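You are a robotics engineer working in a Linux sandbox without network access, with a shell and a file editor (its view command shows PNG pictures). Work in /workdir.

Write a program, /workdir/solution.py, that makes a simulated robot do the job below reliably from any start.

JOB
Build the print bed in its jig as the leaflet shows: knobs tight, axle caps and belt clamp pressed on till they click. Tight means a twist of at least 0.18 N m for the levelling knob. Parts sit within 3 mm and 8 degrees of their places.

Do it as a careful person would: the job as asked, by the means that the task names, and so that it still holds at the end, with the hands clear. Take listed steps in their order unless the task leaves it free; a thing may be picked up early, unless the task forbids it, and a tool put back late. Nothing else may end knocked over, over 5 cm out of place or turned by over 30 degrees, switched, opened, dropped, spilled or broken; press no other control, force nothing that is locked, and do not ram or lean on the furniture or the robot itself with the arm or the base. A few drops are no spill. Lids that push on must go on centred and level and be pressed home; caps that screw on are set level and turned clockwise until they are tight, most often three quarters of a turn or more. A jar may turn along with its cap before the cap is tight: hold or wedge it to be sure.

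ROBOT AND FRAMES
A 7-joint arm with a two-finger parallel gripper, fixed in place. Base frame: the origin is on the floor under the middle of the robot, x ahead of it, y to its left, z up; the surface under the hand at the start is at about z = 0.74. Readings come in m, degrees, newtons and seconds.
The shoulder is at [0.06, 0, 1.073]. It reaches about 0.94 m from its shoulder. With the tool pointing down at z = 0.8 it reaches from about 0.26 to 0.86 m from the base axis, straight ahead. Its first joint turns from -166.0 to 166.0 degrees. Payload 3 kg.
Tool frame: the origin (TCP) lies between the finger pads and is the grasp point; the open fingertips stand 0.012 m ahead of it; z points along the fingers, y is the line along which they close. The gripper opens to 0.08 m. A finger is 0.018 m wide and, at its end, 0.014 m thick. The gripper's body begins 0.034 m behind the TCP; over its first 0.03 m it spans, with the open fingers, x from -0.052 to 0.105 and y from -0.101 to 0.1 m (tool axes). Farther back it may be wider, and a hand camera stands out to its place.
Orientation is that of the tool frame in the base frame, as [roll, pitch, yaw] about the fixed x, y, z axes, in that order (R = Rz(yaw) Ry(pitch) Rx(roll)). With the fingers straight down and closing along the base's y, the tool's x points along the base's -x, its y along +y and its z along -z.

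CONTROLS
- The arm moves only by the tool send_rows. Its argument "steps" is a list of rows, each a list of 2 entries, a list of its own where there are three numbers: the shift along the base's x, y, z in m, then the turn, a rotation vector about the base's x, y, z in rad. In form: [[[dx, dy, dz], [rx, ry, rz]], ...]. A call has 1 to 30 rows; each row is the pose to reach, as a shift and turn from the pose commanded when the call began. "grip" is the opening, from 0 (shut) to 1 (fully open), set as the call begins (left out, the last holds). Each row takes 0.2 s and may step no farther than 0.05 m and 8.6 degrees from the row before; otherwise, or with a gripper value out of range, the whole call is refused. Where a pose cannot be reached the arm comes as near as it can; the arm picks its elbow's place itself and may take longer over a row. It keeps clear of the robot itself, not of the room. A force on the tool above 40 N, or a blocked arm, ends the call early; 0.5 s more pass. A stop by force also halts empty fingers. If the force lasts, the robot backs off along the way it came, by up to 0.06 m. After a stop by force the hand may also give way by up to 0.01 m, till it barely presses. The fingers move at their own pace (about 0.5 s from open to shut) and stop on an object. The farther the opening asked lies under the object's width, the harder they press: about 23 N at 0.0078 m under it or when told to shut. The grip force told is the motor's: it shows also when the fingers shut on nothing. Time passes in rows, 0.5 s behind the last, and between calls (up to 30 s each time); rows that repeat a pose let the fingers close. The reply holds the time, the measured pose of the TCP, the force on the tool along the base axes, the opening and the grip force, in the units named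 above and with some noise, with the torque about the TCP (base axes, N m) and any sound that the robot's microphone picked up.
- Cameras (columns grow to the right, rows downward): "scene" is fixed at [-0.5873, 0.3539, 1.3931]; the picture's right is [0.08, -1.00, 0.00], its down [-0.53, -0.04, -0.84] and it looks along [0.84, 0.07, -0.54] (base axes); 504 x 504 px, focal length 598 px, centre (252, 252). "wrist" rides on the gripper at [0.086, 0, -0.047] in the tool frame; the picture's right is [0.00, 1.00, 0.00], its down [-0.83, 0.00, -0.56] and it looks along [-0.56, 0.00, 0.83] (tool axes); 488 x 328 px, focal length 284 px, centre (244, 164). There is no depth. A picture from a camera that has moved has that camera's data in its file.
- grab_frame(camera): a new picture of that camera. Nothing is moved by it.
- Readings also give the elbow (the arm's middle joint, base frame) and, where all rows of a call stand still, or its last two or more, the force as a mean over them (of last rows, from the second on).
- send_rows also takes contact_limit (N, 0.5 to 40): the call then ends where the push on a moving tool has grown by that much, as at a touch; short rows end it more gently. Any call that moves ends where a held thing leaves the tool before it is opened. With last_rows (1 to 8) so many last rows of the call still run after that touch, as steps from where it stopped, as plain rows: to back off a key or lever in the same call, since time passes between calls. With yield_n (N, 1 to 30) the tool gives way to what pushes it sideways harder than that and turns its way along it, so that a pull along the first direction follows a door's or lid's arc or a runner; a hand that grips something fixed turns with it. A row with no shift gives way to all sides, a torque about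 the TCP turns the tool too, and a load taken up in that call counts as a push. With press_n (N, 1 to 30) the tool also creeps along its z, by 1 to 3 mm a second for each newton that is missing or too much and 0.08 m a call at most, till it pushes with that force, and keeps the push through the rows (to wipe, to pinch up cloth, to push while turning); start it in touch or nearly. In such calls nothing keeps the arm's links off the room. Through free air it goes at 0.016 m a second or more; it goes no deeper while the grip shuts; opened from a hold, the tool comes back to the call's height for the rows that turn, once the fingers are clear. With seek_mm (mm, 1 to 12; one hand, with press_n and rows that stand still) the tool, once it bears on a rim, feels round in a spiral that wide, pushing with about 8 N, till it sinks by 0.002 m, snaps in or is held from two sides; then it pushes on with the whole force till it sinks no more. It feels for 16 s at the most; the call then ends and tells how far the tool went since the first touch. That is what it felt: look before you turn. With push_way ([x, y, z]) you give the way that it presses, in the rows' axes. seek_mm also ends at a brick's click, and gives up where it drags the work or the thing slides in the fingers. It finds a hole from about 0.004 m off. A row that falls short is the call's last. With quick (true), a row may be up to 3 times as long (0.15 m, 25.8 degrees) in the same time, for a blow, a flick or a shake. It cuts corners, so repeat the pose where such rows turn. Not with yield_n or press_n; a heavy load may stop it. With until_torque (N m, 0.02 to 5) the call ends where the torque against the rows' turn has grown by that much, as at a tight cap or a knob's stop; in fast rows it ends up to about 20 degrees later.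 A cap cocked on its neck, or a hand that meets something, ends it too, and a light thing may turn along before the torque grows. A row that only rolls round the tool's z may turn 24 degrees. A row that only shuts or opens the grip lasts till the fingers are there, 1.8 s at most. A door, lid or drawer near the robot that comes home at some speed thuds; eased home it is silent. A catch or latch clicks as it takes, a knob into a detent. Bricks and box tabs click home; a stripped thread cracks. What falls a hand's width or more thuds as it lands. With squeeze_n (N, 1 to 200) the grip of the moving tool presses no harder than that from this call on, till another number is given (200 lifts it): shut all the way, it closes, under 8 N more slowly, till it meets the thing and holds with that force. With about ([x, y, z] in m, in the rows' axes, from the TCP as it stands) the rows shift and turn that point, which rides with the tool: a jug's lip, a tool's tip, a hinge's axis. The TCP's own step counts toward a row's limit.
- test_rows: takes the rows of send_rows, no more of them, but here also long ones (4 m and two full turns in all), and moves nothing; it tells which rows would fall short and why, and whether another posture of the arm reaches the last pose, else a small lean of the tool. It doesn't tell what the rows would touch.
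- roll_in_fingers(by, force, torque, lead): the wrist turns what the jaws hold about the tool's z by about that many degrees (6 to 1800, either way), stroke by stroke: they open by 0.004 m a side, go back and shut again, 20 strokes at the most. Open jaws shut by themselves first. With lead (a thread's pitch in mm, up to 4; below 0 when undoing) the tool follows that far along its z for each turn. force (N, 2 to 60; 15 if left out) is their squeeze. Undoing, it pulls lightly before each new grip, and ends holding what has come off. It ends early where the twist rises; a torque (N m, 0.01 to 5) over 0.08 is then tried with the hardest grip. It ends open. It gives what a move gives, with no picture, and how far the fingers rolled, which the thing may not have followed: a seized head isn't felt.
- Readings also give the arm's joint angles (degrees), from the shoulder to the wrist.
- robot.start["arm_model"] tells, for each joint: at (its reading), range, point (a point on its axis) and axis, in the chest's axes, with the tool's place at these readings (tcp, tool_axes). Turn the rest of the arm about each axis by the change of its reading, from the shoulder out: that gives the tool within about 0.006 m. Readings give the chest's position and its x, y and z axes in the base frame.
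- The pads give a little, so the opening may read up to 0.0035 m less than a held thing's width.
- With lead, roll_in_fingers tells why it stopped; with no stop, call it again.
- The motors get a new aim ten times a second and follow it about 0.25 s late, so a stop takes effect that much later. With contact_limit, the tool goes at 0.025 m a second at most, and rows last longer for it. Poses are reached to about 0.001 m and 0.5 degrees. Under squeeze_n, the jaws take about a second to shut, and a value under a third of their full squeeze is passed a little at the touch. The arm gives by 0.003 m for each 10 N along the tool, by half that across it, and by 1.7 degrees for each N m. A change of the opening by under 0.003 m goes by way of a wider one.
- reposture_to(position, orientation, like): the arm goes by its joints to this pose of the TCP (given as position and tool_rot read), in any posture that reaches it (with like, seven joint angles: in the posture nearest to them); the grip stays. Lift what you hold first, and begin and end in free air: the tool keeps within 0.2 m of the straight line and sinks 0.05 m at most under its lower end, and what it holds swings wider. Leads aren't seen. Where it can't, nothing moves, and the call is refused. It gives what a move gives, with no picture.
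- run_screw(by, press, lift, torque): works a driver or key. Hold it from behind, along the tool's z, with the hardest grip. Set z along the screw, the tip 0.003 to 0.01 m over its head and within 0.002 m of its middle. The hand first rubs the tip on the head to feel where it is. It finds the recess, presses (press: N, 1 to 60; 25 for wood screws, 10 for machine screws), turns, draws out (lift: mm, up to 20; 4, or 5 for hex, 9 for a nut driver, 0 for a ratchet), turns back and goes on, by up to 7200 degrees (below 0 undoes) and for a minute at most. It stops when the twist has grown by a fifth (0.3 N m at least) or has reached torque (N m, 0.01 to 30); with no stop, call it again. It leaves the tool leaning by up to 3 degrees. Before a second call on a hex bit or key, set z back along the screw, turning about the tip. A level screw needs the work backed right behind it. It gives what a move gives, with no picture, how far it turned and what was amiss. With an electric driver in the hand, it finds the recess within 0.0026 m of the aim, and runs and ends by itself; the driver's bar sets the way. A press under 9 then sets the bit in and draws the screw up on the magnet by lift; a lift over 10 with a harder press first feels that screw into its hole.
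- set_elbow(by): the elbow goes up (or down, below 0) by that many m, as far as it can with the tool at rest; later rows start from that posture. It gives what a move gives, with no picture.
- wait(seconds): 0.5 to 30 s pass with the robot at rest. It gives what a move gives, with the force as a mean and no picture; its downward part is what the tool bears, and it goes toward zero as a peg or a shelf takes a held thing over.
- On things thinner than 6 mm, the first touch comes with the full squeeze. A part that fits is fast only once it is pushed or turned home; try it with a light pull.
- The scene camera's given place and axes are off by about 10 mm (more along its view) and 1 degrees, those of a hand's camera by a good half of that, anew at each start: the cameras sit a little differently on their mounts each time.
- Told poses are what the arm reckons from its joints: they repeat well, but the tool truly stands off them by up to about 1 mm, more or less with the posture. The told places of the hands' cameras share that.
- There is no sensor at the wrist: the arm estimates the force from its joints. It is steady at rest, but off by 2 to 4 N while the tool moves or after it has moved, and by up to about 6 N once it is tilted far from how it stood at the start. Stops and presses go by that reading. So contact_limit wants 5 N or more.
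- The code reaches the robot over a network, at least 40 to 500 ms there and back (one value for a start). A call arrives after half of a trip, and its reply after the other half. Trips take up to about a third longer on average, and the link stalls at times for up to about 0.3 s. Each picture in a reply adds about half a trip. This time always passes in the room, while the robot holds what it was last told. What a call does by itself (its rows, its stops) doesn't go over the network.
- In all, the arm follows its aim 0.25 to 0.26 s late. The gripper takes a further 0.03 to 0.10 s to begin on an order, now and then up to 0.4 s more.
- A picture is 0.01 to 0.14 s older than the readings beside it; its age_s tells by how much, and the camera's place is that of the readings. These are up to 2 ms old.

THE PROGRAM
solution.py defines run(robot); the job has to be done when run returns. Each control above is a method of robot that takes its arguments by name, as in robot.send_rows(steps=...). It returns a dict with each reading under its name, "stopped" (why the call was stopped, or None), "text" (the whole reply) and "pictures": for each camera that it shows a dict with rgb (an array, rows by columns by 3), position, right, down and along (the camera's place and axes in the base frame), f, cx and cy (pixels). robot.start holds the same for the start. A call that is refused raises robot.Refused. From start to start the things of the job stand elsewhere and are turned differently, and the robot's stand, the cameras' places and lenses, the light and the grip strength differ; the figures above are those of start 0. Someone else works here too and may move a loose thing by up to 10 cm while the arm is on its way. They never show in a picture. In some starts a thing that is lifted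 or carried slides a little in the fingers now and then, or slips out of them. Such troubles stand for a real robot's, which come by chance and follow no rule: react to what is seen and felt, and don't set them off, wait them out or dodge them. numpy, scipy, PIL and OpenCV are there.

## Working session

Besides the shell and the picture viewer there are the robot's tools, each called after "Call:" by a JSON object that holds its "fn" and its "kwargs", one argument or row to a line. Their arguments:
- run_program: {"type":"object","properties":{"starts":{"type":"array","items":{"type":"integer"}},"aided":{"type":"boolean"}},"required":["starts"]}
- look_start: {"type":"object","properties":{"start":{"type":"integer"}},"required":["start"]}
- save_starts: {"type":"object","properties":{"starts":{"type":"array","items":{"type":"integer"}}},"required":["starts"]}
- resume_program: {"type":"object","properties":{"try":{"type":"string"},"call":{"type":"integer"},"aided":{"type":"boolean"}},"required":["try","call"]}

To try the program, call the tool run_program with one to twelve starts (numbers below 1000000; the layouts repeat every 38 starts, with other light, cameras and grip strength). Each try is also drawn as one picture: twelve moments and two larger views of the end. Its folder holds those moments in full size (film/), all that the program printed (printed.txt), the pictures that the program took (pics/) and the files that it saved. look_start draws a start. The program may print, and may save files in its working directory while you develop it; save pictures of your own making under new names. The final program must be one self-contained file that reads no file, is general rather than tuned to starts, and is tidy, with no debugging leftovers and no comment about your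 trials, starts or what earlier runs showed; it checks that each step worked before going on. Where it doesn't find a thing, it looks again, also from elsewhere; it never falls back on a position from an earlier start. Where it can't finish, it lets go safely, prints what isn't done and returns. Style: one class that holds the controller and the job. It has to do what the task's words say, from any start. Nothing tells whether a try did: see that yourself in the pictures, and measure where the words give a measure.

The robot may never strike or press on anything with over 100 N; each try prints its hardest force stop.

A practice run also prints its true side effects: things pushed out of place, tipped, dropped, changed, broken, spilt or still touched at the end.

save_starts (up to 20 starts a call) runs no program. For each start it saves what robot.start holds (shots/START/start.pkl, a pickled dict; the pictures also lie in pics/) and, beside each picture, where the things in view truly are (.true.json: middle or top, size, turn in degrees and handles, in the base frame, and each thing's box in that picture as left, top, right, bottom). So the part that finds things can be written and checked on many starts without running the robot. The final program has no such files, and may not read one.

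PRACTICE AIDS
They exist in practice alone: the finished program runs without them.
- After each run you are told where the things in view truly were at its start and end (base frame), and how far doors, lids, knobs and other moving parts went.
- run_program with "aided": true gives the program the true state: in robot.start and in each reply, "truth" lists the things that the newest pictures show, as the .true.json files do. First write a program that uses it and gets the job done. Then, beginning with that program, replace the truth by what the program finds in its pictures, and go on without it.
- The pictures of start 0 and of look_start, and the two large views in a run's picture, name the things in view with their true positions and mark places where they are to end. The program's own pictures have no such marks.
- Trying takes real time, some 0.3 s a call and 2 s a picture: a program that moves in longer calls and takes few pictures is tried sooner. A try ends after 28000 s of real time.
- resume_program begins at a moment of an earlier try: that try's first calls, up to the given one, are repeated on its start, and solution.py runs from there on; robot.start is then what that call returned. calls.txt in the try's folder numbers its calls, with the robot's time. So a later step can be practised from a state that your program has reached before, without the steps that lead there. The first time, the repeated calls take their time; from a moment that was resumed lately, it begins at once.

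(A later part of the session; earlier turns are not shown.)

```bash
cd /workdir && ls && wc -l vis.py ctl.py dev.py exp_drop.py && cat dev.py && cat exp_drop.py
```

```text
__pycache__
cal0.npy
ctl.py
ctl_v1.py
dev.py
devutil.py
edit.py
exp.py
exp0.py
exp_drop.py
fit0.py
log.txt
pics
runs
short.sh
shots
solution.py
start0
stats.py
t1.py
t10.py
t11.py
t12.py
t13.py
t14.py
t15.py
t2.py
t3.py
t4.py
t5.py
t6.py
t7.py
t8.py
t9.py
util.py
v
vis.py
vis_v1.py
  545 vis.py
  851 ctl.py
   36 dev.py
   47 exp_drop.py
 1479 total


import pickle as _pk, time as _time, traceback as _tb
np.set_printoptions(suppress=True, precision=2, linewidth=200)
_F = open("log.txt", "w")
def log(*a):
    print(*[round(float(x), 3) if isinstance(x, (float, np.floating)) else x for x in a], file=_F, flush=True)
class _Proxy:
    def __init__(s, r): s.r = r; s.start = r.start; s.Refused = r.Refused; s.n = 0; s.last = r.start; s.pics = []; s.b = None; s.states = {}
    def __getattr__(s, name):
        f = getattr(s.r, name)
        def call(**k):
            r = f(**k); s.n += 1
            kk = {a: (round(b, 2) if a != "steps" and not isinstance(b, (str, list)) else b if a != "steps" else (len(b), np.round(np.array(b[-1][0]) * 1000, 1).tolist())) for a, b in k.items()}
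            if "position" in r:
                s.last = r
                extra = [l for l in r["text"].split("\n") if l.split(":")[0] not in ("time_s", "position", "tool_rot", "ft_force", "ft_torque", "gripper_width", "grasp_force", "joint angles", "elbow", "chest position", "chest axes", "joints allow a turn about the tool's z of", "mean force")]
                log(f"  #{s.n} t{r['time_s']:.0f} {name[:6]} {kk} -> {r['position']} F{r['ft_force']} Tz{r['ft_torque'][2]} w{r['gripper_width']} J{[round(j) for j in r['joint angles']]}", *extra)
            if name == "grab_frame":
                log(f"  #{s.n} picture {len(s.pics)}")
                pic = dict(list(r["pictures"].values())[0]); pic["rgb"] = cv2.imencode(".png", pic["rgb"])[1]
                s.pics.append(dict(n=s.n, pic=pic, state={a: s.last[a] for a in ("position", "tool_rot", "gripper_width")}, truth=r.get("truth"),
                                   load=_pk.loads(_pk.dumps(s.b.load)), done=len(s.b.mounted)))
                s.states[s.n] = _pk.dumps({k: v for k, v in vars(s.b).items() if k not in ("robot", "state", "cells", "free")})
            return r
        return call
def run(robot):
    p = _Proxy(robot); t = _time.time(); b = None
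    try:
        p.b = b = Builder(p)
        main(b)
    except Exception:
        log(_tb.format_exc()); print(_tb.format_exc()[-400:])
    finally:
        _pk.dump(dict(pics=p.pics, states=p.states, free=b.free, b={k: v for k, v in vars(b).items() if k not in ("robot", "state", "cells", "free")}), open("pics.pkl", "wb"))
        log("real", _time.time() - t, "cpu", _time.process_time())
def main(b):
    rng = np.random.default_rng(int(abs(b.state["position"][0]) * 1e4) + SEED)
    orig, examine = b.insert, b.examine
    done, flips = set(), [1]
    def insert(place, wary):
        k = len(b.mounted)
        if k not in done and rng.random() < CHANCE.get(place.kind, 0.5):
            done.add(k)
            mode = rng.choice(["bench", "jig", "jig", "near"], p=MODES)
            if mode == "bench":
                spot, h, q = b.free_spot(0.09), 0.04, 50 * (place.kind in TILTS)
                if place.kind == "carriage": spot = b.berth.p
            elif mode == "jig":
                a = rng.uniform(0, 2 * PI); spot = np.r_[place.p[:2], b.level] + turn_z(a) @ [rng.uniform(0.01, 0.07), 0, 0]
                h, q = b.tallest() + 0.01, 0
            else:
                spot, h, q = np.r_[place.p[:2], b.level], KINDS[place.kind].entry / 1000 + 0.012, 0
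            log("DROP", place.kind, mode, local(b.jig, spot) * 1000)
            hang = b.load.hang; b.load.hang += 0.02 * bool(q)
            heading = azimuth(spot) + PI / 2 if q else b.facing(spot, place.yaw + PI / 2)
            if place.kind == "carriage" and mode == "bench": heading = b.load.grasp.heading
            b.travel(np.r_[spot[:2], b.level + hang + h] - (hand_axes(heading) @ b.load.p) * [1, 1, 0], heading, q * DEG)
            b.robot.send_rows(steps=[[[0, 0, 0], [0, 0, 0]]] * 4, grip=(b.state["gripper_width"] + 0.004) / 0.08)
            b.grip(0)
        done.add(k)
        orig(place, wary)
    def ex(view, part):
        close = examine(view, part)
        if close and close.kind == "cap" and close.tilt == 90 and flips:
            flips.pop(); close.yaw += PI; log("FLIPPED on purpose")
        return close
    b.insert, b.examine = insert, ex
    b.find_jig(); b.find_leaflet(); b.survey(list(KINDS))
    for k, (kind, at) in enumerate(STEPS):
        if k in SKIP: continue
        try:
            b.mount(kind, at)
            log("MOUNTED", kind)
        except Unfinished as e:
            log("FAILED", kind, e); print("FAILED", kind, e)
            if kind == "carriage": return
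            b.searches_due = 0; b.spills = []
            b.mounted.append(b.place_of(kind, at))
        if kind == "carriage": b.carriage = b.mounted[-1]
        if kind in ("carriage", "knob"): b.measure_assembly()
    b.look_at(b.jig.p + UP * 0.02, 0.25, b.ahead, 10 * DEG)
def print(*a, **k): pass
```

```bash
cd /workdir && cat vis.py
```

```text
"""Builds the print bed in its jig, in the order of the leaflet."""
import re
from collections import namedtuple
from types import SimpleNamespace

import cv2
import numpy as np
from scipy.ndimage import gaussian_filter1d, map_coordinates
from scipy.optimize import least_squares
from scipy.spatial.transform import Rotation

PI = np.pi
DEG = PI / 180
UP = np.array([0.0, 0.0, 1.0])
BENCH_Z = 0.74
SHOULDER = np.array([0.06, 0.0, 1.073])
LEAFLET_HALF_WIDTH = 0.2125
LEAFLET_LEAN = 30 * DEG


# ---------------------------------------------------------------- geometry

def wrap(angle, period=2 * PI):
    return (angle + period / 2) % period - period / 2


def turn_z(yaw):
    c, s = np.cos(yaw), np.sin(yaw)
    return np.array([[c, -s, 0], [s, c, 0], [0, 0, 1.0]])


def turn(vector):
    return Rotation.from_rotvec(vector).as_matrix()


def hand_axes(heading, pitch=0.0):
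    """Tool axes with the fingers down and the camera looking toward the heading."""
    return turn_z(heading) @ turn([0, pitch, 0]) @ np.diag([-1.0, 1.0, -1.0])


def azimuth(p):
    return np.arctan2(p[1] - SHOULDER[1], p[0] - SHOULDER[0])


def radius(p):
    return np.hypot(p[0] - SHOULDER[0], p[1] - SHOULDER[1])


def box(x0, x1, y0, y1, z0, z1):
    """Corners of a box that is given in mm."""
    return np.array([[x, y, z] for z in (z0, z1) for x in (x0, x1) for y in (y0, y1)]) / 1000


def drum(rings, x=0, y=0, sides=36):
    """Rim points of a convex body of revolution that is given as (radius, height) rings in mm."""
    a = np.arange(sides) * 2 * PI / sides
    return np.vstack([np.c_[x + r * np.cos(a), y + r * np.sin(a), np.full(sides, z)]
                      for r, z in rings]) / 1000


def slab(x0, x1, y0, y1, z, step=10):
    """A level raster of points that is given in mm."""
    return np.array([[x, y, z] for x in np.linspace(x0, x1, int((x1 - x0) / step) + 2)
                     for y in np.linspace(y0, y1, int((y1 - y0) / step) + 2)]) / 1000


def placed(solids, p, axes):
    return [s @ axes.T + p for s in solids]


# ---------------------------------------------------------------- the kit
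# Shapes are unions of convex solids that stand on z = 0. A hue is (log R/G, log B/G) less that of
# the bench. The jig's y axis points to the edge of the bed where the cable leaves.

CORNERS = [(-1, 1), (1, 1), (1, -1), (-1, -1)]
JIG_BARS = [box(95, 106.8, -40, 40, 14.3, 14.4) @ turn_z(k * PI / 2).T for k in range(4)]
JIG = ([box(-107, 107, -107, 107, 0, 7), box(-95, 95, -95, 95, 7, 10)]
       + [box(95, 107, -40, 40, 7, 14.4) @ turn_z(k * PI / 2).T for k in range(4)]
       + [box(x - 4, x + 4, 84, 94, 10, 18) for x in (-85, -55)]
       + [drum([(2.5, 10), (2.5, 47.5)], 70 * x, 70 * y, 8) for x, y in CORNERS])
CARRIAGE_TOPS = [box(-10, 10, -16, 16, 3, 16)] + [drum([(5, 3), (5, 29.5)], 36 * x, 24 * y, 8) for x, y in CORNERS]
LEAFLET = slab(-212.5, 212.5, 0, 305, 0, 20) @ turn([PI / 2 - LEAFLET_LEAN, 0, 0]).T
SHAPES = {
    "guide": [box(-11, 11, -21.5, 21.5, 0, 4), box(-11, -6, 2.5, 21.5, 0, 16),
              box(6, 11, 2.5, 21.5, 0, 16)],
    "short spacer": [drum([(7.6, 0), (8, 0.4), (8, 13.6), (7.6, 14)])],
    "long spacer": [drum([(7.6, 0), (8, 0.4), (8, 17.6), (7.6, 18)])],
    "carriage": [box(-47.5, 47.5, -39.6, 39.6, 3.4, 3.5)]
    + [box(40, 99, -8.85, 8.85, 3.4, 3.5) @ turn_z(PI / 4 + k * PI / 2).T for k in range(4)]
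    + [drum([(9.7, 3.5)], 70 * x, 70 * y) for x, y in CORNERS],
    "knob": [drum([(22, 0), (22, 10)], sides=6) @ turn_z(k * PI / 6).T for k in (0, 1)],
    "clamp": [box(-8.8, 8.8, -17.8, 17.8, 9, 20.7), box(-4, 4, -10, 10, 0, 9)],
    "roller": [drum([(9.4, 0), (11.9, 2.3), (11.9, 8.6), (9.4, 10.9)])],
    "cap": [drum([(7.5, 0), (7.5, 12), (6.5, 13)])],
    "bearing": [drum([(7.6, 11)])],
    "bed": [box(-94.4, 94.4, -94.4, 94.4, 7, 10)],
}
HUES = {
    "guide": (-0.71, -0.09), "short spacer": (0.0, -0.67), "long spacer": (0.44, -0.37),
    "carriage": (-0.10, 0.30), "knob": (0.85, 0.19), "clamp": (0.33, 1.04),
    "cap": (-0.45, 0.74), "jig": (-0.96, 0.29),
}
SYMMETRY = {"guide": 2 * PI, "carriage": PI, "clamp": PI, "knob": PI / 6, "bed": PI / 2}
# How a part may lie after a fall, in degrees about its y axis.
TILTS = {"guide": (90, -90, 180), "short spacer": (90,), "long spacer": (90,), "clamp": (90, 180), "cap": (90,)}


# ---------------------------------------------------------------- pictures

def make_view(picture, bench=None):
    axes = np.column_stack([picture["right"], picture["down"], picture["along"]])
    axes = Rotation.from_matrix(axes).as_matrix()
    view = SimpleNamespace(rgb=np.asarray(picture["rgb"], np.float32), f=picture["f"], axes=axes,
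                           pos=np.array(picture["position"], float),
                           centre=np.array([picture["cx"], picture["cy"]]) - 0.5)
    soft = cv2.GaussianBlur(view.rgb, (0, 0), 0.8) + 6
    hue = np.log(soft[..., [0, 2]] / soft[..., [1]])
    if bench is None:
        wood = (abs(hue[..., 0] - 0.25) < 0.2) & (abs(hue[..., 1] + 0.48) < 0.2) & (soft[..., 1] > 60)
        bench = np.median(hue[wood], axis=0) if wood.sum() > 500 else np.array([0.21, -0.42])
    view.bench = bench
    view.hue = hue - bench
    view.grey = soft.mean(axis=2) - 6
    view.seen = np.ones(view.grey.shape, bool)
    small = cv2.resize(view.grey, None, fx=0.25, fy=0.25, interpolation=cv2.INTER_AREA)
    small = cv2.morphologyEx(small, cv2.MORPH_CLOSE, np.ones((21, 21), np.uint8))
    view.light = view.grey / (cv2.resize(cv2.blur(small, (5, 5)), view.grey.shape[::-1]) + 1)
    view.wood = (np.linalg.norm(view.hue, axis=2) < 0.16) & (view.light > 0.5)
    return view


def project(view, points):
    q = (points - view.pos) @ view.axes
    return view.centre + view.f * q[..., :2] / np.maximum(q[..., 2:], 1e-3)


def on_level(view, pixel, z):
    way = view.axes @ np.r_[(np.asarray(pixel) - view.centre) / view.f, 1]
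    return view.pos + way * (z - view.pos[2]) / min(way[2], -1e-3)


def sample(view, image, points, outside=0.0):
    """Values of an image at the pixels that show a 2-D array of points."""
    uv = project(view, points).astype(np.float32)
    return cv2.remap(image.astype(np.float32), uv[..., 0], uv[..., 1], cv2.INTER_LINEAR,
                     borderMode=cv2.BORDER_CONSTANT, borderValue=outside)


def grid(half, step):
    g = np.arange(-round(half / step), round(half / step) + 1) * step
    x, y = np.meshgrid(g, g)
    return np.stack([x, y, 0 * x], axis=-1)


def nominal(view, hue):
    return np.exp([view.bench[0] + hue[0], 0, view.bench[1] + hue[1]])


def tone(view, rgb):
    """The angle of a colour round the grey axis, which glare does not change."""
    red, green, blue = np.moveaxis(rgb / nominal(view, HUES["carriage"]), -1, 0)
    return np.arctan2(1.732 * (green - blue), 2 * red - green - blue)


def colour_mask(view, kind):
    """Pixels that have the colour of a kind of part."""
    size = np.linalg.norm(view.hue, axis=2)
    if kind == "roller":
        return (view.light < 0.45) & (size < 0.42) & view.seen
    hue = np.array(HUES[kind])
    share = view.hue @ hue / (hue @ hue)
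    aside = np.linalg.norm(view.hue - share[..., None] * hue, axis=2)
    if kind == "carriage":
        return (share > 0.5) & (share < 1.7) & (aside < 0.12) & (view.grey > 45) & view.seen
    strength = likeness(view, kind) / (view.grey + 20)
    off = wrap(tone(view, cv2.GaussianBlur(view.rgb, (0, 0), 0.8)) - tone(view, nominal(view, hue)))
    glaring = (strength > 0.12) & (abs(off) < 10 * DEG)
    return (((share > 0.45) & (aside < 0.3 * size) & (strength > 0.04)) | glaring) & view.seen


def likeness(view, kind):
    """An image that rises on a part, and is blind to light and shade on the bench and on grey things."""
    if kind in ("roller", "bed", "bearing"):
        return (0.5 if kind == "bearing" else -0.5) * view.grey
    part, images = nominal(view, HUES[kind]), []
    for ground in [(0, 0)] + [HUES["carriage"]] * (kind not in ("carriage", "jig")):
        other = nominal(view, ground)
        weights = part - other * (part @ other) / (other @ other)
        images.append(view.rgb @ (0.5 * weights / (weights @ part)).astype(np.float32))
    return cv2.GaussianBlur(np.min(images, axis=0), (0, 0), 0.6)


def silhouette(view, solids):
    mask = np.zeros(view.grey.shape, np.uint8)
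    for solid in solids:
        hull = cv2.convexHull(np.clip(project(view, solid), -4000, 4000).astype(np.float32))
        cv2.fillConvexPoly(mask, np.round(hull * 16).astype(np.int32), 1, shift=4)
    return mask > 0


def grown(mask, pixels):
    disc = cv2.getStructuringElement(cv2.MORPH_ELLIPSE, (2 * pixels + 1,) * 2)
    return cv2.dilate(mask.astype(np.uint8), disc) > 0


def outline(view, solids, step=2.0):
    """Points on the outline of solids, as blends of their corners, and its normals in the picture."""
    hulls = []
    for solid in solids:
        uv = project(view, solid)
        order = cv2.convexHull(uv.astype(np.float32), returnPoints=False)[:, 0]
        sides = np.roll(uv[order], -1, axis=0) - uv[order]
        lengths = np.linalg.norm(sides, axis=1) + 1e-9
        hulls.append((order, uv[order], sides, lengths, sides[:, ::-1] * [1, -1] / lengths[:, None]))
    rows, first = [], 0
    for k, (order, corners, sides, lengths, normals) in enumerate(hulls):
        ends = np.r_[0, np.cumsum(lengths)]
        along = np.arange(step / 2, min(ends[-1], 4000), step)
        j = np.searchsorted(ends, along, side="right") - 1
        t = (along - ends[j]) / lengths[j]
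        beyond = corners[j] + sides[j] * t[:, None] + 1.5 * normals[j]
        keep = (np.minimum(t, 1 - t) * lengths[j] > 1.5) | (len(order) > 11)
        for m, other in enumerate(hulls):
            if m != k:
                keep &= ((beyond[:, None] - other[1]) * other[4]).sum(axis=2).max(axis=1) > 0.5
        rows.append(np.c_[first + order[j], first + np.roll(order, -1)[j], t, normals[j]][keep])
        first += len(solids[k])
    rows = np.vstack(rows)
    return SimpleNamespace(a=rows[:, 0].astype(int), b=rows[:, 1].astype(int), t=rows[:, 2:3],
                           normals=rows[:, 3:])


def outline_pixels(view, solids, line):
    corners = np.vstack(solids)
    return project(view, corners[line.a] * (1 - line.t) + corners[line.b] * line.t)


def edge_offsets(view, image, pixels, normals, reach):
    """How far along each normal the steepest fall of the image lies; nan where there is none.

    Without an image it is the sharpest change from the inner to the outer colour."""
    steps = np.arange(-reach - 2, reach + 2.01, 0.25)
    at = (pixels[:, None] + normals[:, None] * steps[:, None]).transpose(2, 0, 1)[::-1]
    if image is None:
        colours = np.stack([map_coordinates(view.rgb[..., c], at, order=1, mode="nearest")
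                            for c in range(3)], axis=-1)
        change = colours[:, 4:10].mean(axis=1) - colours[:, -10:-4].mean(axis=1)
        change /= np.linalg.norm(change, axis=1, keepdims=True) + 1e-6
        profile = (colours * change[:, None]).sum(axis=2)
    else:
        profile = map_coordinates(image, at, order=1, mode="nearest")
    fall = -4 * gaussian_filter1d(profile, 2.5, axis=1, order=1)[:, 8:-8]
    j = fall.argmax(axis=1)
    found = (j > 0) & (j < fall.shape[1] - 1)
    j = np.clip(j, 1, fall.shape[1] - 2)
    before, peak, after = (fall[np.arange(len(j)), j + k] for k in (-1, 0, 1))
    offsets = steps[8:-8][j] + 0.125 * (before - after) / np.minimum(before - 2 * peak + after, -1e-6)
    return np.where(found & (peak > (4 if image is None else 1.5)), offsets, np.nan)


def in_sight(view, pixels):
    u, v = np.round(pixels).astype(int).T
    rows, columns = view.seen.shape
    inside = (u > 2) & (u < columns - 3) & (v > 2) & (v < rows - 3)
    return inside & view.seen[np.clip(v, 0, rows - 1), np.clip(u, 0, columns - 1)]


def fit_outline(views, kind, model, start, reaches, spread=None, fine=True):
    """Fits the parameters of model(x) -> solids to the edges in the views.

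    Returns them, the share of the visible outline that lies on an edge, and the visible share."""
    images = [likeness(view, kind) for view in views]
    x = start = np.array(start, float)
    stages = [(reach, images) for reach in reaches] + [(1.75, [None] * len(views))] * (2 * fine)
    for reach, sources in stages:
        solids, matches, visible, total = model(x), [], 0, 0
        for view, image in zip(views, sources):
            line = outline(view, solids)
            pixels = outline_pixels(view, solids, line)
            offsets = edge_offsets(view, image, pixels, line.normals, reach)
            sight = in_sight(view, pixels)
            use = sight & np.isfinite(offsets)
            visible, total = visible + sight.sum(), total + len(sight)
            matches.append((view, line, use, pixels + line.normals * offsets[:, None]))
        if sum(use.sum() for _, _, use, _ in matches) < 10:
            return x, 0.0, 0.0

        def misses(y):
            moved = model(y)
            return np.concatenate([((outline_pixels(view, moved, line) - edges) * line.normals)
                                   .sum(axis=1)[use] for view, line, use, edges in matches])

        def residuals(y):
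            return misses(y) if spread is None else np.r_[misses(y), (y - start) / spread]

        x = least_squares(residuals, x, loss="cauchy", f_scale=max(0.5, reach / 5), x_scale="jac",
                          max_nfev=12).x
    return x, (abs(misses(x)) < 1.2).sum() / visible, visible / total


def best_match(images, centre, half, step, template, size, yaws):
    """Slides a template of weights over (view, image) pairs that are laid out on the level of centre.

    Returns the best score with its place and yaw."""
    points = grid(half + size, step) + centre
    flat = cv2.GaussianBlur(np.mean([sample(*pair, points) for pair in images], axis=0), (0, 0), 0.7)
    cells, best = grid(size, step), (-np.inf, centre, 0.0)
    for yaw in yaws:
        x, y, _ = np.moveaxis(cells @ turn_z(yaw), -1, 0)
        plus, minus = template(x, y)
        weights = (plus / plus.sum() - minus / minus.sum()).astype(np.float32)
        _, score, _, (u, v) = cv2.minMaxLoc(cv2.matchTemplate(flat, weights, cv2.TM_CCORR))
        if score > best[0]:
            best = score, points[v + len(cells) // 2, u + len(cells) // 2], yaw
    return best


def ring_template(*radii):
    """Weighs a ring against a wider one; the four radii are in mm."""
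    def template(x, y):
        zone = np.digitize(1000 * np.hypot(x, y), radii)
        return zone == 1, zone == 3
    return template


def jig_template(x, y):
    far, near = np.maximum(abs(x), abs(y)), np.minimum(abs(x), abs(y))
    return (abs(far - 0.101) < 0.007) & (near < 0.04), (far < 0.08) | ((far < 0.12) & (near > 0.055))


def carriage_covers(x, y, margin):
    x, y = abs(x), abs(y)
    return (((x < 0.048 + margin) & (y < 0.04 + margin))
            | ((abs(x - y) < 1.414 * (0.009 + margin)) & (np.hypot(x, y) < 0.108 + margin)))


def carriage_template(x, y):
    return carriage_covers(x, y, 0), carriage_covers(x, y, 0.014) & ~carriage_covers(x, y, 0.002)


def leaflet_template(x, y):
    white = (abs(x) < LEAFLET_HALF_WIDTH) & (y > 0) & (y < 0.016)
    return white, (abs(x) < LEAFLET_HALF_WIDTH + 0.025) & (abs(y) < 0.016) & ~white


def spot_jig(view):
    """Rough place and yaw (but for quarter turns) of the jig, or None."""
    score, p, yaw = best_match([(view, colour_mask(view, "jig"))], np.array([0.1, 0, BENCH_Z + 0.013]),
                               0.8, 0.004, jig_template, 0.16, np.arange(0, 90, 3) * DEG)
    return (p, yaw) if score > 0.3 else None


def part_at(kind, p, yaw=0.0, tilt=0):
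    return SimpleNamespace(kind=kind, p=np.array(p, float), yaw=yaw, tilt=tilt, stray=False)


def shape_of(kind, tilt=0):
    """The solids of a part that is tilted about its y axis, and rests on z = 0."""
    if not tilt:
        return SHAPES[kind]
    solids = [solid @ turn([0, tilt * DEG, 0]).T for solid in SHAPES[kind]]
    low, high = np.vstack(solids).min(axis=0), np.vstack(solids).max(axis=0)
    return [solid - [(low[0] + high[0]) / 2, 0, low[2]] for solid in solids]


def size_of(kind, tilt=0):
    corners = np.vstack(shape_of(kind, tilt))
    return corners.max(axis=0) - corners.min(axis=0) * [1, 1, 0]


def solids_of(part):
    return placed(shape_of(part.kind, part.tilt), part.p, turn_z(part.yaw))


def bulk_of(part):
    return solids_of(part) + placed(CARRIAGE_TOPS * (part.kind == "carriage"), part.p, turn_z(part.yaw))


def local(frame, points):
    """Points in the frame of a part."""
    return (points - frame.p) @ turn_z(frame.yaw)


def spot_on(frame, x, y, z=0):
    """The point that lies so many mm from the origin of a part, along its axes."""
    return frame.p + turn_z(frame.yaw) @ np.array([x, y, z]) / 1000


def refine(views, part, reaches=(6, 3), spread=(1, 1, 1e-6), fine=True):
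    """Fits a part to its outline, by default on its level; notes how well it fits."""
    shape = shape_of(part.kind, part.tilt)
    spread = np.array([*spread, 10 if part.kind in SYMMETRY or part.tilt else 1e-3])
    x, fit, shown = fit_outline(views, part.kind, lambda x: placed(shape, x[:3], turn_z(x[3])),
                                [*part.p, part.yaw], reaches, spread, fine)
    result = part_at(part.kind, x[:3], x[3], part.tilt)
    result.fit, result.shown = fit, shown
    return result


def overlap(view, blob, part):
    shape = silhouette(view, solids_of(part)) & view.seen
    if part.kind == "guide" and not part.tilt:
        hole = drum([(3.5, 4)], 0, -10.5)
        shape &= ~silhouette(view, placed([hole], part.p, turn_z(part.yaw)))
    return (shape & blob).sum() / max((shape | blob).sum(), 1)


def blobs(view, kind):
    mask = colour_mask(view, kind).astype(np.uint8)
    count, labels, stats, _ = cv2.connectedComponentsWithStats(mask)
    for k in range(1, count):
        if stats[k, cv2.CC_STAT_AREA] < 25:
            continue
        blob = (labels == k).astype(np.uint8)
        if kind != "guide":
            rims, _ = cv2.findContours(blob, cv2.RETR_EXTERNAL, cv2.CHAIN_APPROX_SIMPLE)
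            cv2.fillConvexPoly(blob, cv2.convexHull(np.vstack(rims)), 1)
        yield blob > 0


def middle(mask):
    return np.argwhere(mask).mean(axis=0)[::-1]


def poses_for(view, blob, kind, level):
    """For each way that a part may rest on a level, the place and yaw that explain a blob best."""
    poses = []
    for tilt in (0, *TILTS.get(kind, ())):
        rise = UP * size_of(kind, tilt)[2] / 2
        p, guesses = on_level(view, middle(blob), level + rise[2]) - rise, []
        for yaw in np.arange(0, 2 * PI, 15 * DEG) if tilt else np.arange(0, SYMMETRY.get(kind, 1e-3), 7.5 * DEG):
            shape = silhouette(view, solids_of(part_at(kind, p, yaw, tilt)))
            if shape.any():
                shift = on_level(view, middle(blob), level) - on_level(view, middle(shape), level)
                guesses.append(part_at(kind, p + shift, yaw, tilt))
                guesses[-1].overlap = overlap(view, blob, guesses[-1])
        poses += sorted(guesses, key=lambda part: -part.overlap)[:1]
    return poses


def spot_carriage(views, centre, half):
    score, p, yaw = best_match([(view, colour_mask(view, "carriage")) for view in views], centre + UP * 0.003,
                               half, 0.003, carriage_template, 0.126, np.arange(0, 90, 4) * DEG)
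    return score, p - UP * 0.003, yaw


def fit_carriage(views, p, yaw, **options):
    fits = [refine(views, part_at("carriage", p, yaw + k * PI / 2), (8, 5, 3), **options) for k in (0, 1)]
    return max(fits, key=lambda part: part.fit)


def spot_parts(view, kind, level):
    """Parts of a kind that lie on the bench in a view, roughly placed."""
    if kind == "carriage":
        score, p, yaw = spot_carriage([view], on_level(view, view.centre, level), 0.3)
        if score < 0.45:
            return []
        part = fit_carriage([view], p, yaw)
        part.overlap, part.poses = score, [part]
        return [part]
    parts = []
    for blob in blobs(view, kind):
        p = on_level(view, middle(blob), level)
        expected = silhouette(view, solids_of(part_at(kind, p))).sum()
        around = grown(blob, 7) & ~grown(blob, 3) & view.seen
        if 0.45 * expected < blob.sum() < 1.9 * expected and view.wood[around].sum() >= 0.35 * around.sum():
            poses = poses_for(view, blob, kind, level)
            for part in sorted(poses, key=lambda part: -part.overlap)[:1]:
                part.poses = poses
                parts.append(part)
    return parts


def close_fit(views, part):
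    """The exact pose of a part that was spotted in a close view; notes if it may lie otherwise."""
    starts = [pose for pose in part.poses if pose.overlap > part.overlap - 0.15]
    if part.kind == "guide":
        starts = [part_at("guide", spot_on(pose, 0, y), pose.yaw + by, pose.tilt)
                  for pose in starts for by in (0, PI) for y in (-3, 0, 3)]
    elif len(views) > 1:
        starts += [part_at(part.kind, pose.p, pose.yaw + by * DEG, pose.tilt)
                   for pose in starts if pose.tilt for by in (45, 90, 135, 180)]
    fits = [refine(views, start) for start in starts]
    close = max(fits, key=lambda each: each.fit + 0.03 * (not each.tilt))
    close.doubtful = any(each.tilt and each.fit > close.fit - 0.1 for each in fits)
    if part.kind == "roller":
        close.fit = min(close.fit, refine(views, part_at("bearing", close.p), (3,), (1e-4, 1e-4, 1e-6)).fit)
    return close


def seated_in(view, place):
    """Whether a close view shows a part on its seat."""
    kind = "bearing" if place.kind == "roller" else place.kind
    seen = max((refine([view], part_at(kind, place.p, place.yaw + by * DEG), (8, 5, 3), (0.002, 0.002, 1e-6))
                for by in ((0, 10, 20) if kind == "knob" else (0,))), key=lambda each: each.fit)
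    ray = (place.p - view.pos) / np.linalg.norm(place.p - view.pos)
    miss = np.linalg.norm(np.cross(seen.p - place.p, ray))
    share = colour_mask(view, place.kind)[silhouette(view, solids_of(seen)) & view.seen].mean()
    log("sits", kind, miss * 1000, seen.fit, share)  # DEV
    return miss < 0.0026 and (seen.fit > 0.7 if kind == "bearing" else seen.fit > 0.45 and share > 0.5)


def specks(view):
    """Bright things of a bearing's size or less, in a view from about 0.3 m."""
    image = np.log(view.grey + 15)
    lines = [np.eye(16), np.eye(16)[::-1], np.ones((1, 23)), np.ones((23, 1))]
    longer = np.max([cv2.morphologyEx(image, cv2.MORPH_OPEN, line.astype(np.uint8)) for line in lines], axis=0)
    return (image - longer) * view.seen


def hollow(view, p, normal):
    """Whether the face of a cap at p is its open one."""
    across = Rotation.align_vectors([normal], [UP])[0].as_matrix()
    rim, bore = (sample(view, view.grey, (drum([(r, 0)]) @ across.T + p)[None]) for r in (6, 2))
    log("hollow", np.median(bore) / np.median(rim))  # DEV
    return np.median(bore) < 0.7 * np.median(rim)


def spot_stray(views, kind, centre, half):
    """A part that lies anyhow and at any height round centre, where the views agree on it; or None."""
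    levels = [centre + UP * z for z in np.arange(0, 0.066, 0.003)]
    if kind == "carriage":
        score, p, yaw = max((spot_carriage(views, at, half) for at in levels), key=lambda match: match[0])
        log("stray", score, p * 1000)  # DEV
        return fit_carriage(views, p, yaw, spread=(1, 1, 0.005)) if score > 0.35 else None
    if kind == "roller":
        images = [(view, specks(view)) for view in views]
        radii = 3, 6.8, 8.3, 11
    else:
        images = [(view, colour_mask(view, kind)) for view in views]
        radii = np.array([0, 0, 5, 10]) + size_of(kind)[0] * np.array([-1, 500, 500, 500])
    score, p, _ = max((best_match(images, at, half, 0.0015, ring_template(*radii), radii[3] / 1000, [0])
                       for at in levels), key=lambda match: match[0])
    log("stray", score, p * 1000)  # DEV
    if score < 0.35:
        return None
    height = size_of(kind)[2]
    if kind == "roller":
        return part_at(kind, p - UP * height)
    poses = []
    for view in views:
        for blob in sorted(blobs(view, kind), key=lambda blob: np.linalg.norm(middle(blob) - project(view, p)))[:1]:
            poses += poses_for(view, blob, kind, p[2] - height / 2)
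    fits = [refine(views, pose, spread=(1, 1, 0.003)) for pose in poses if np.linalg.norm((pose.p - p)[:2]) < 0.015]
    return max(fits, key=lambda part: part.fit, default=None)
```

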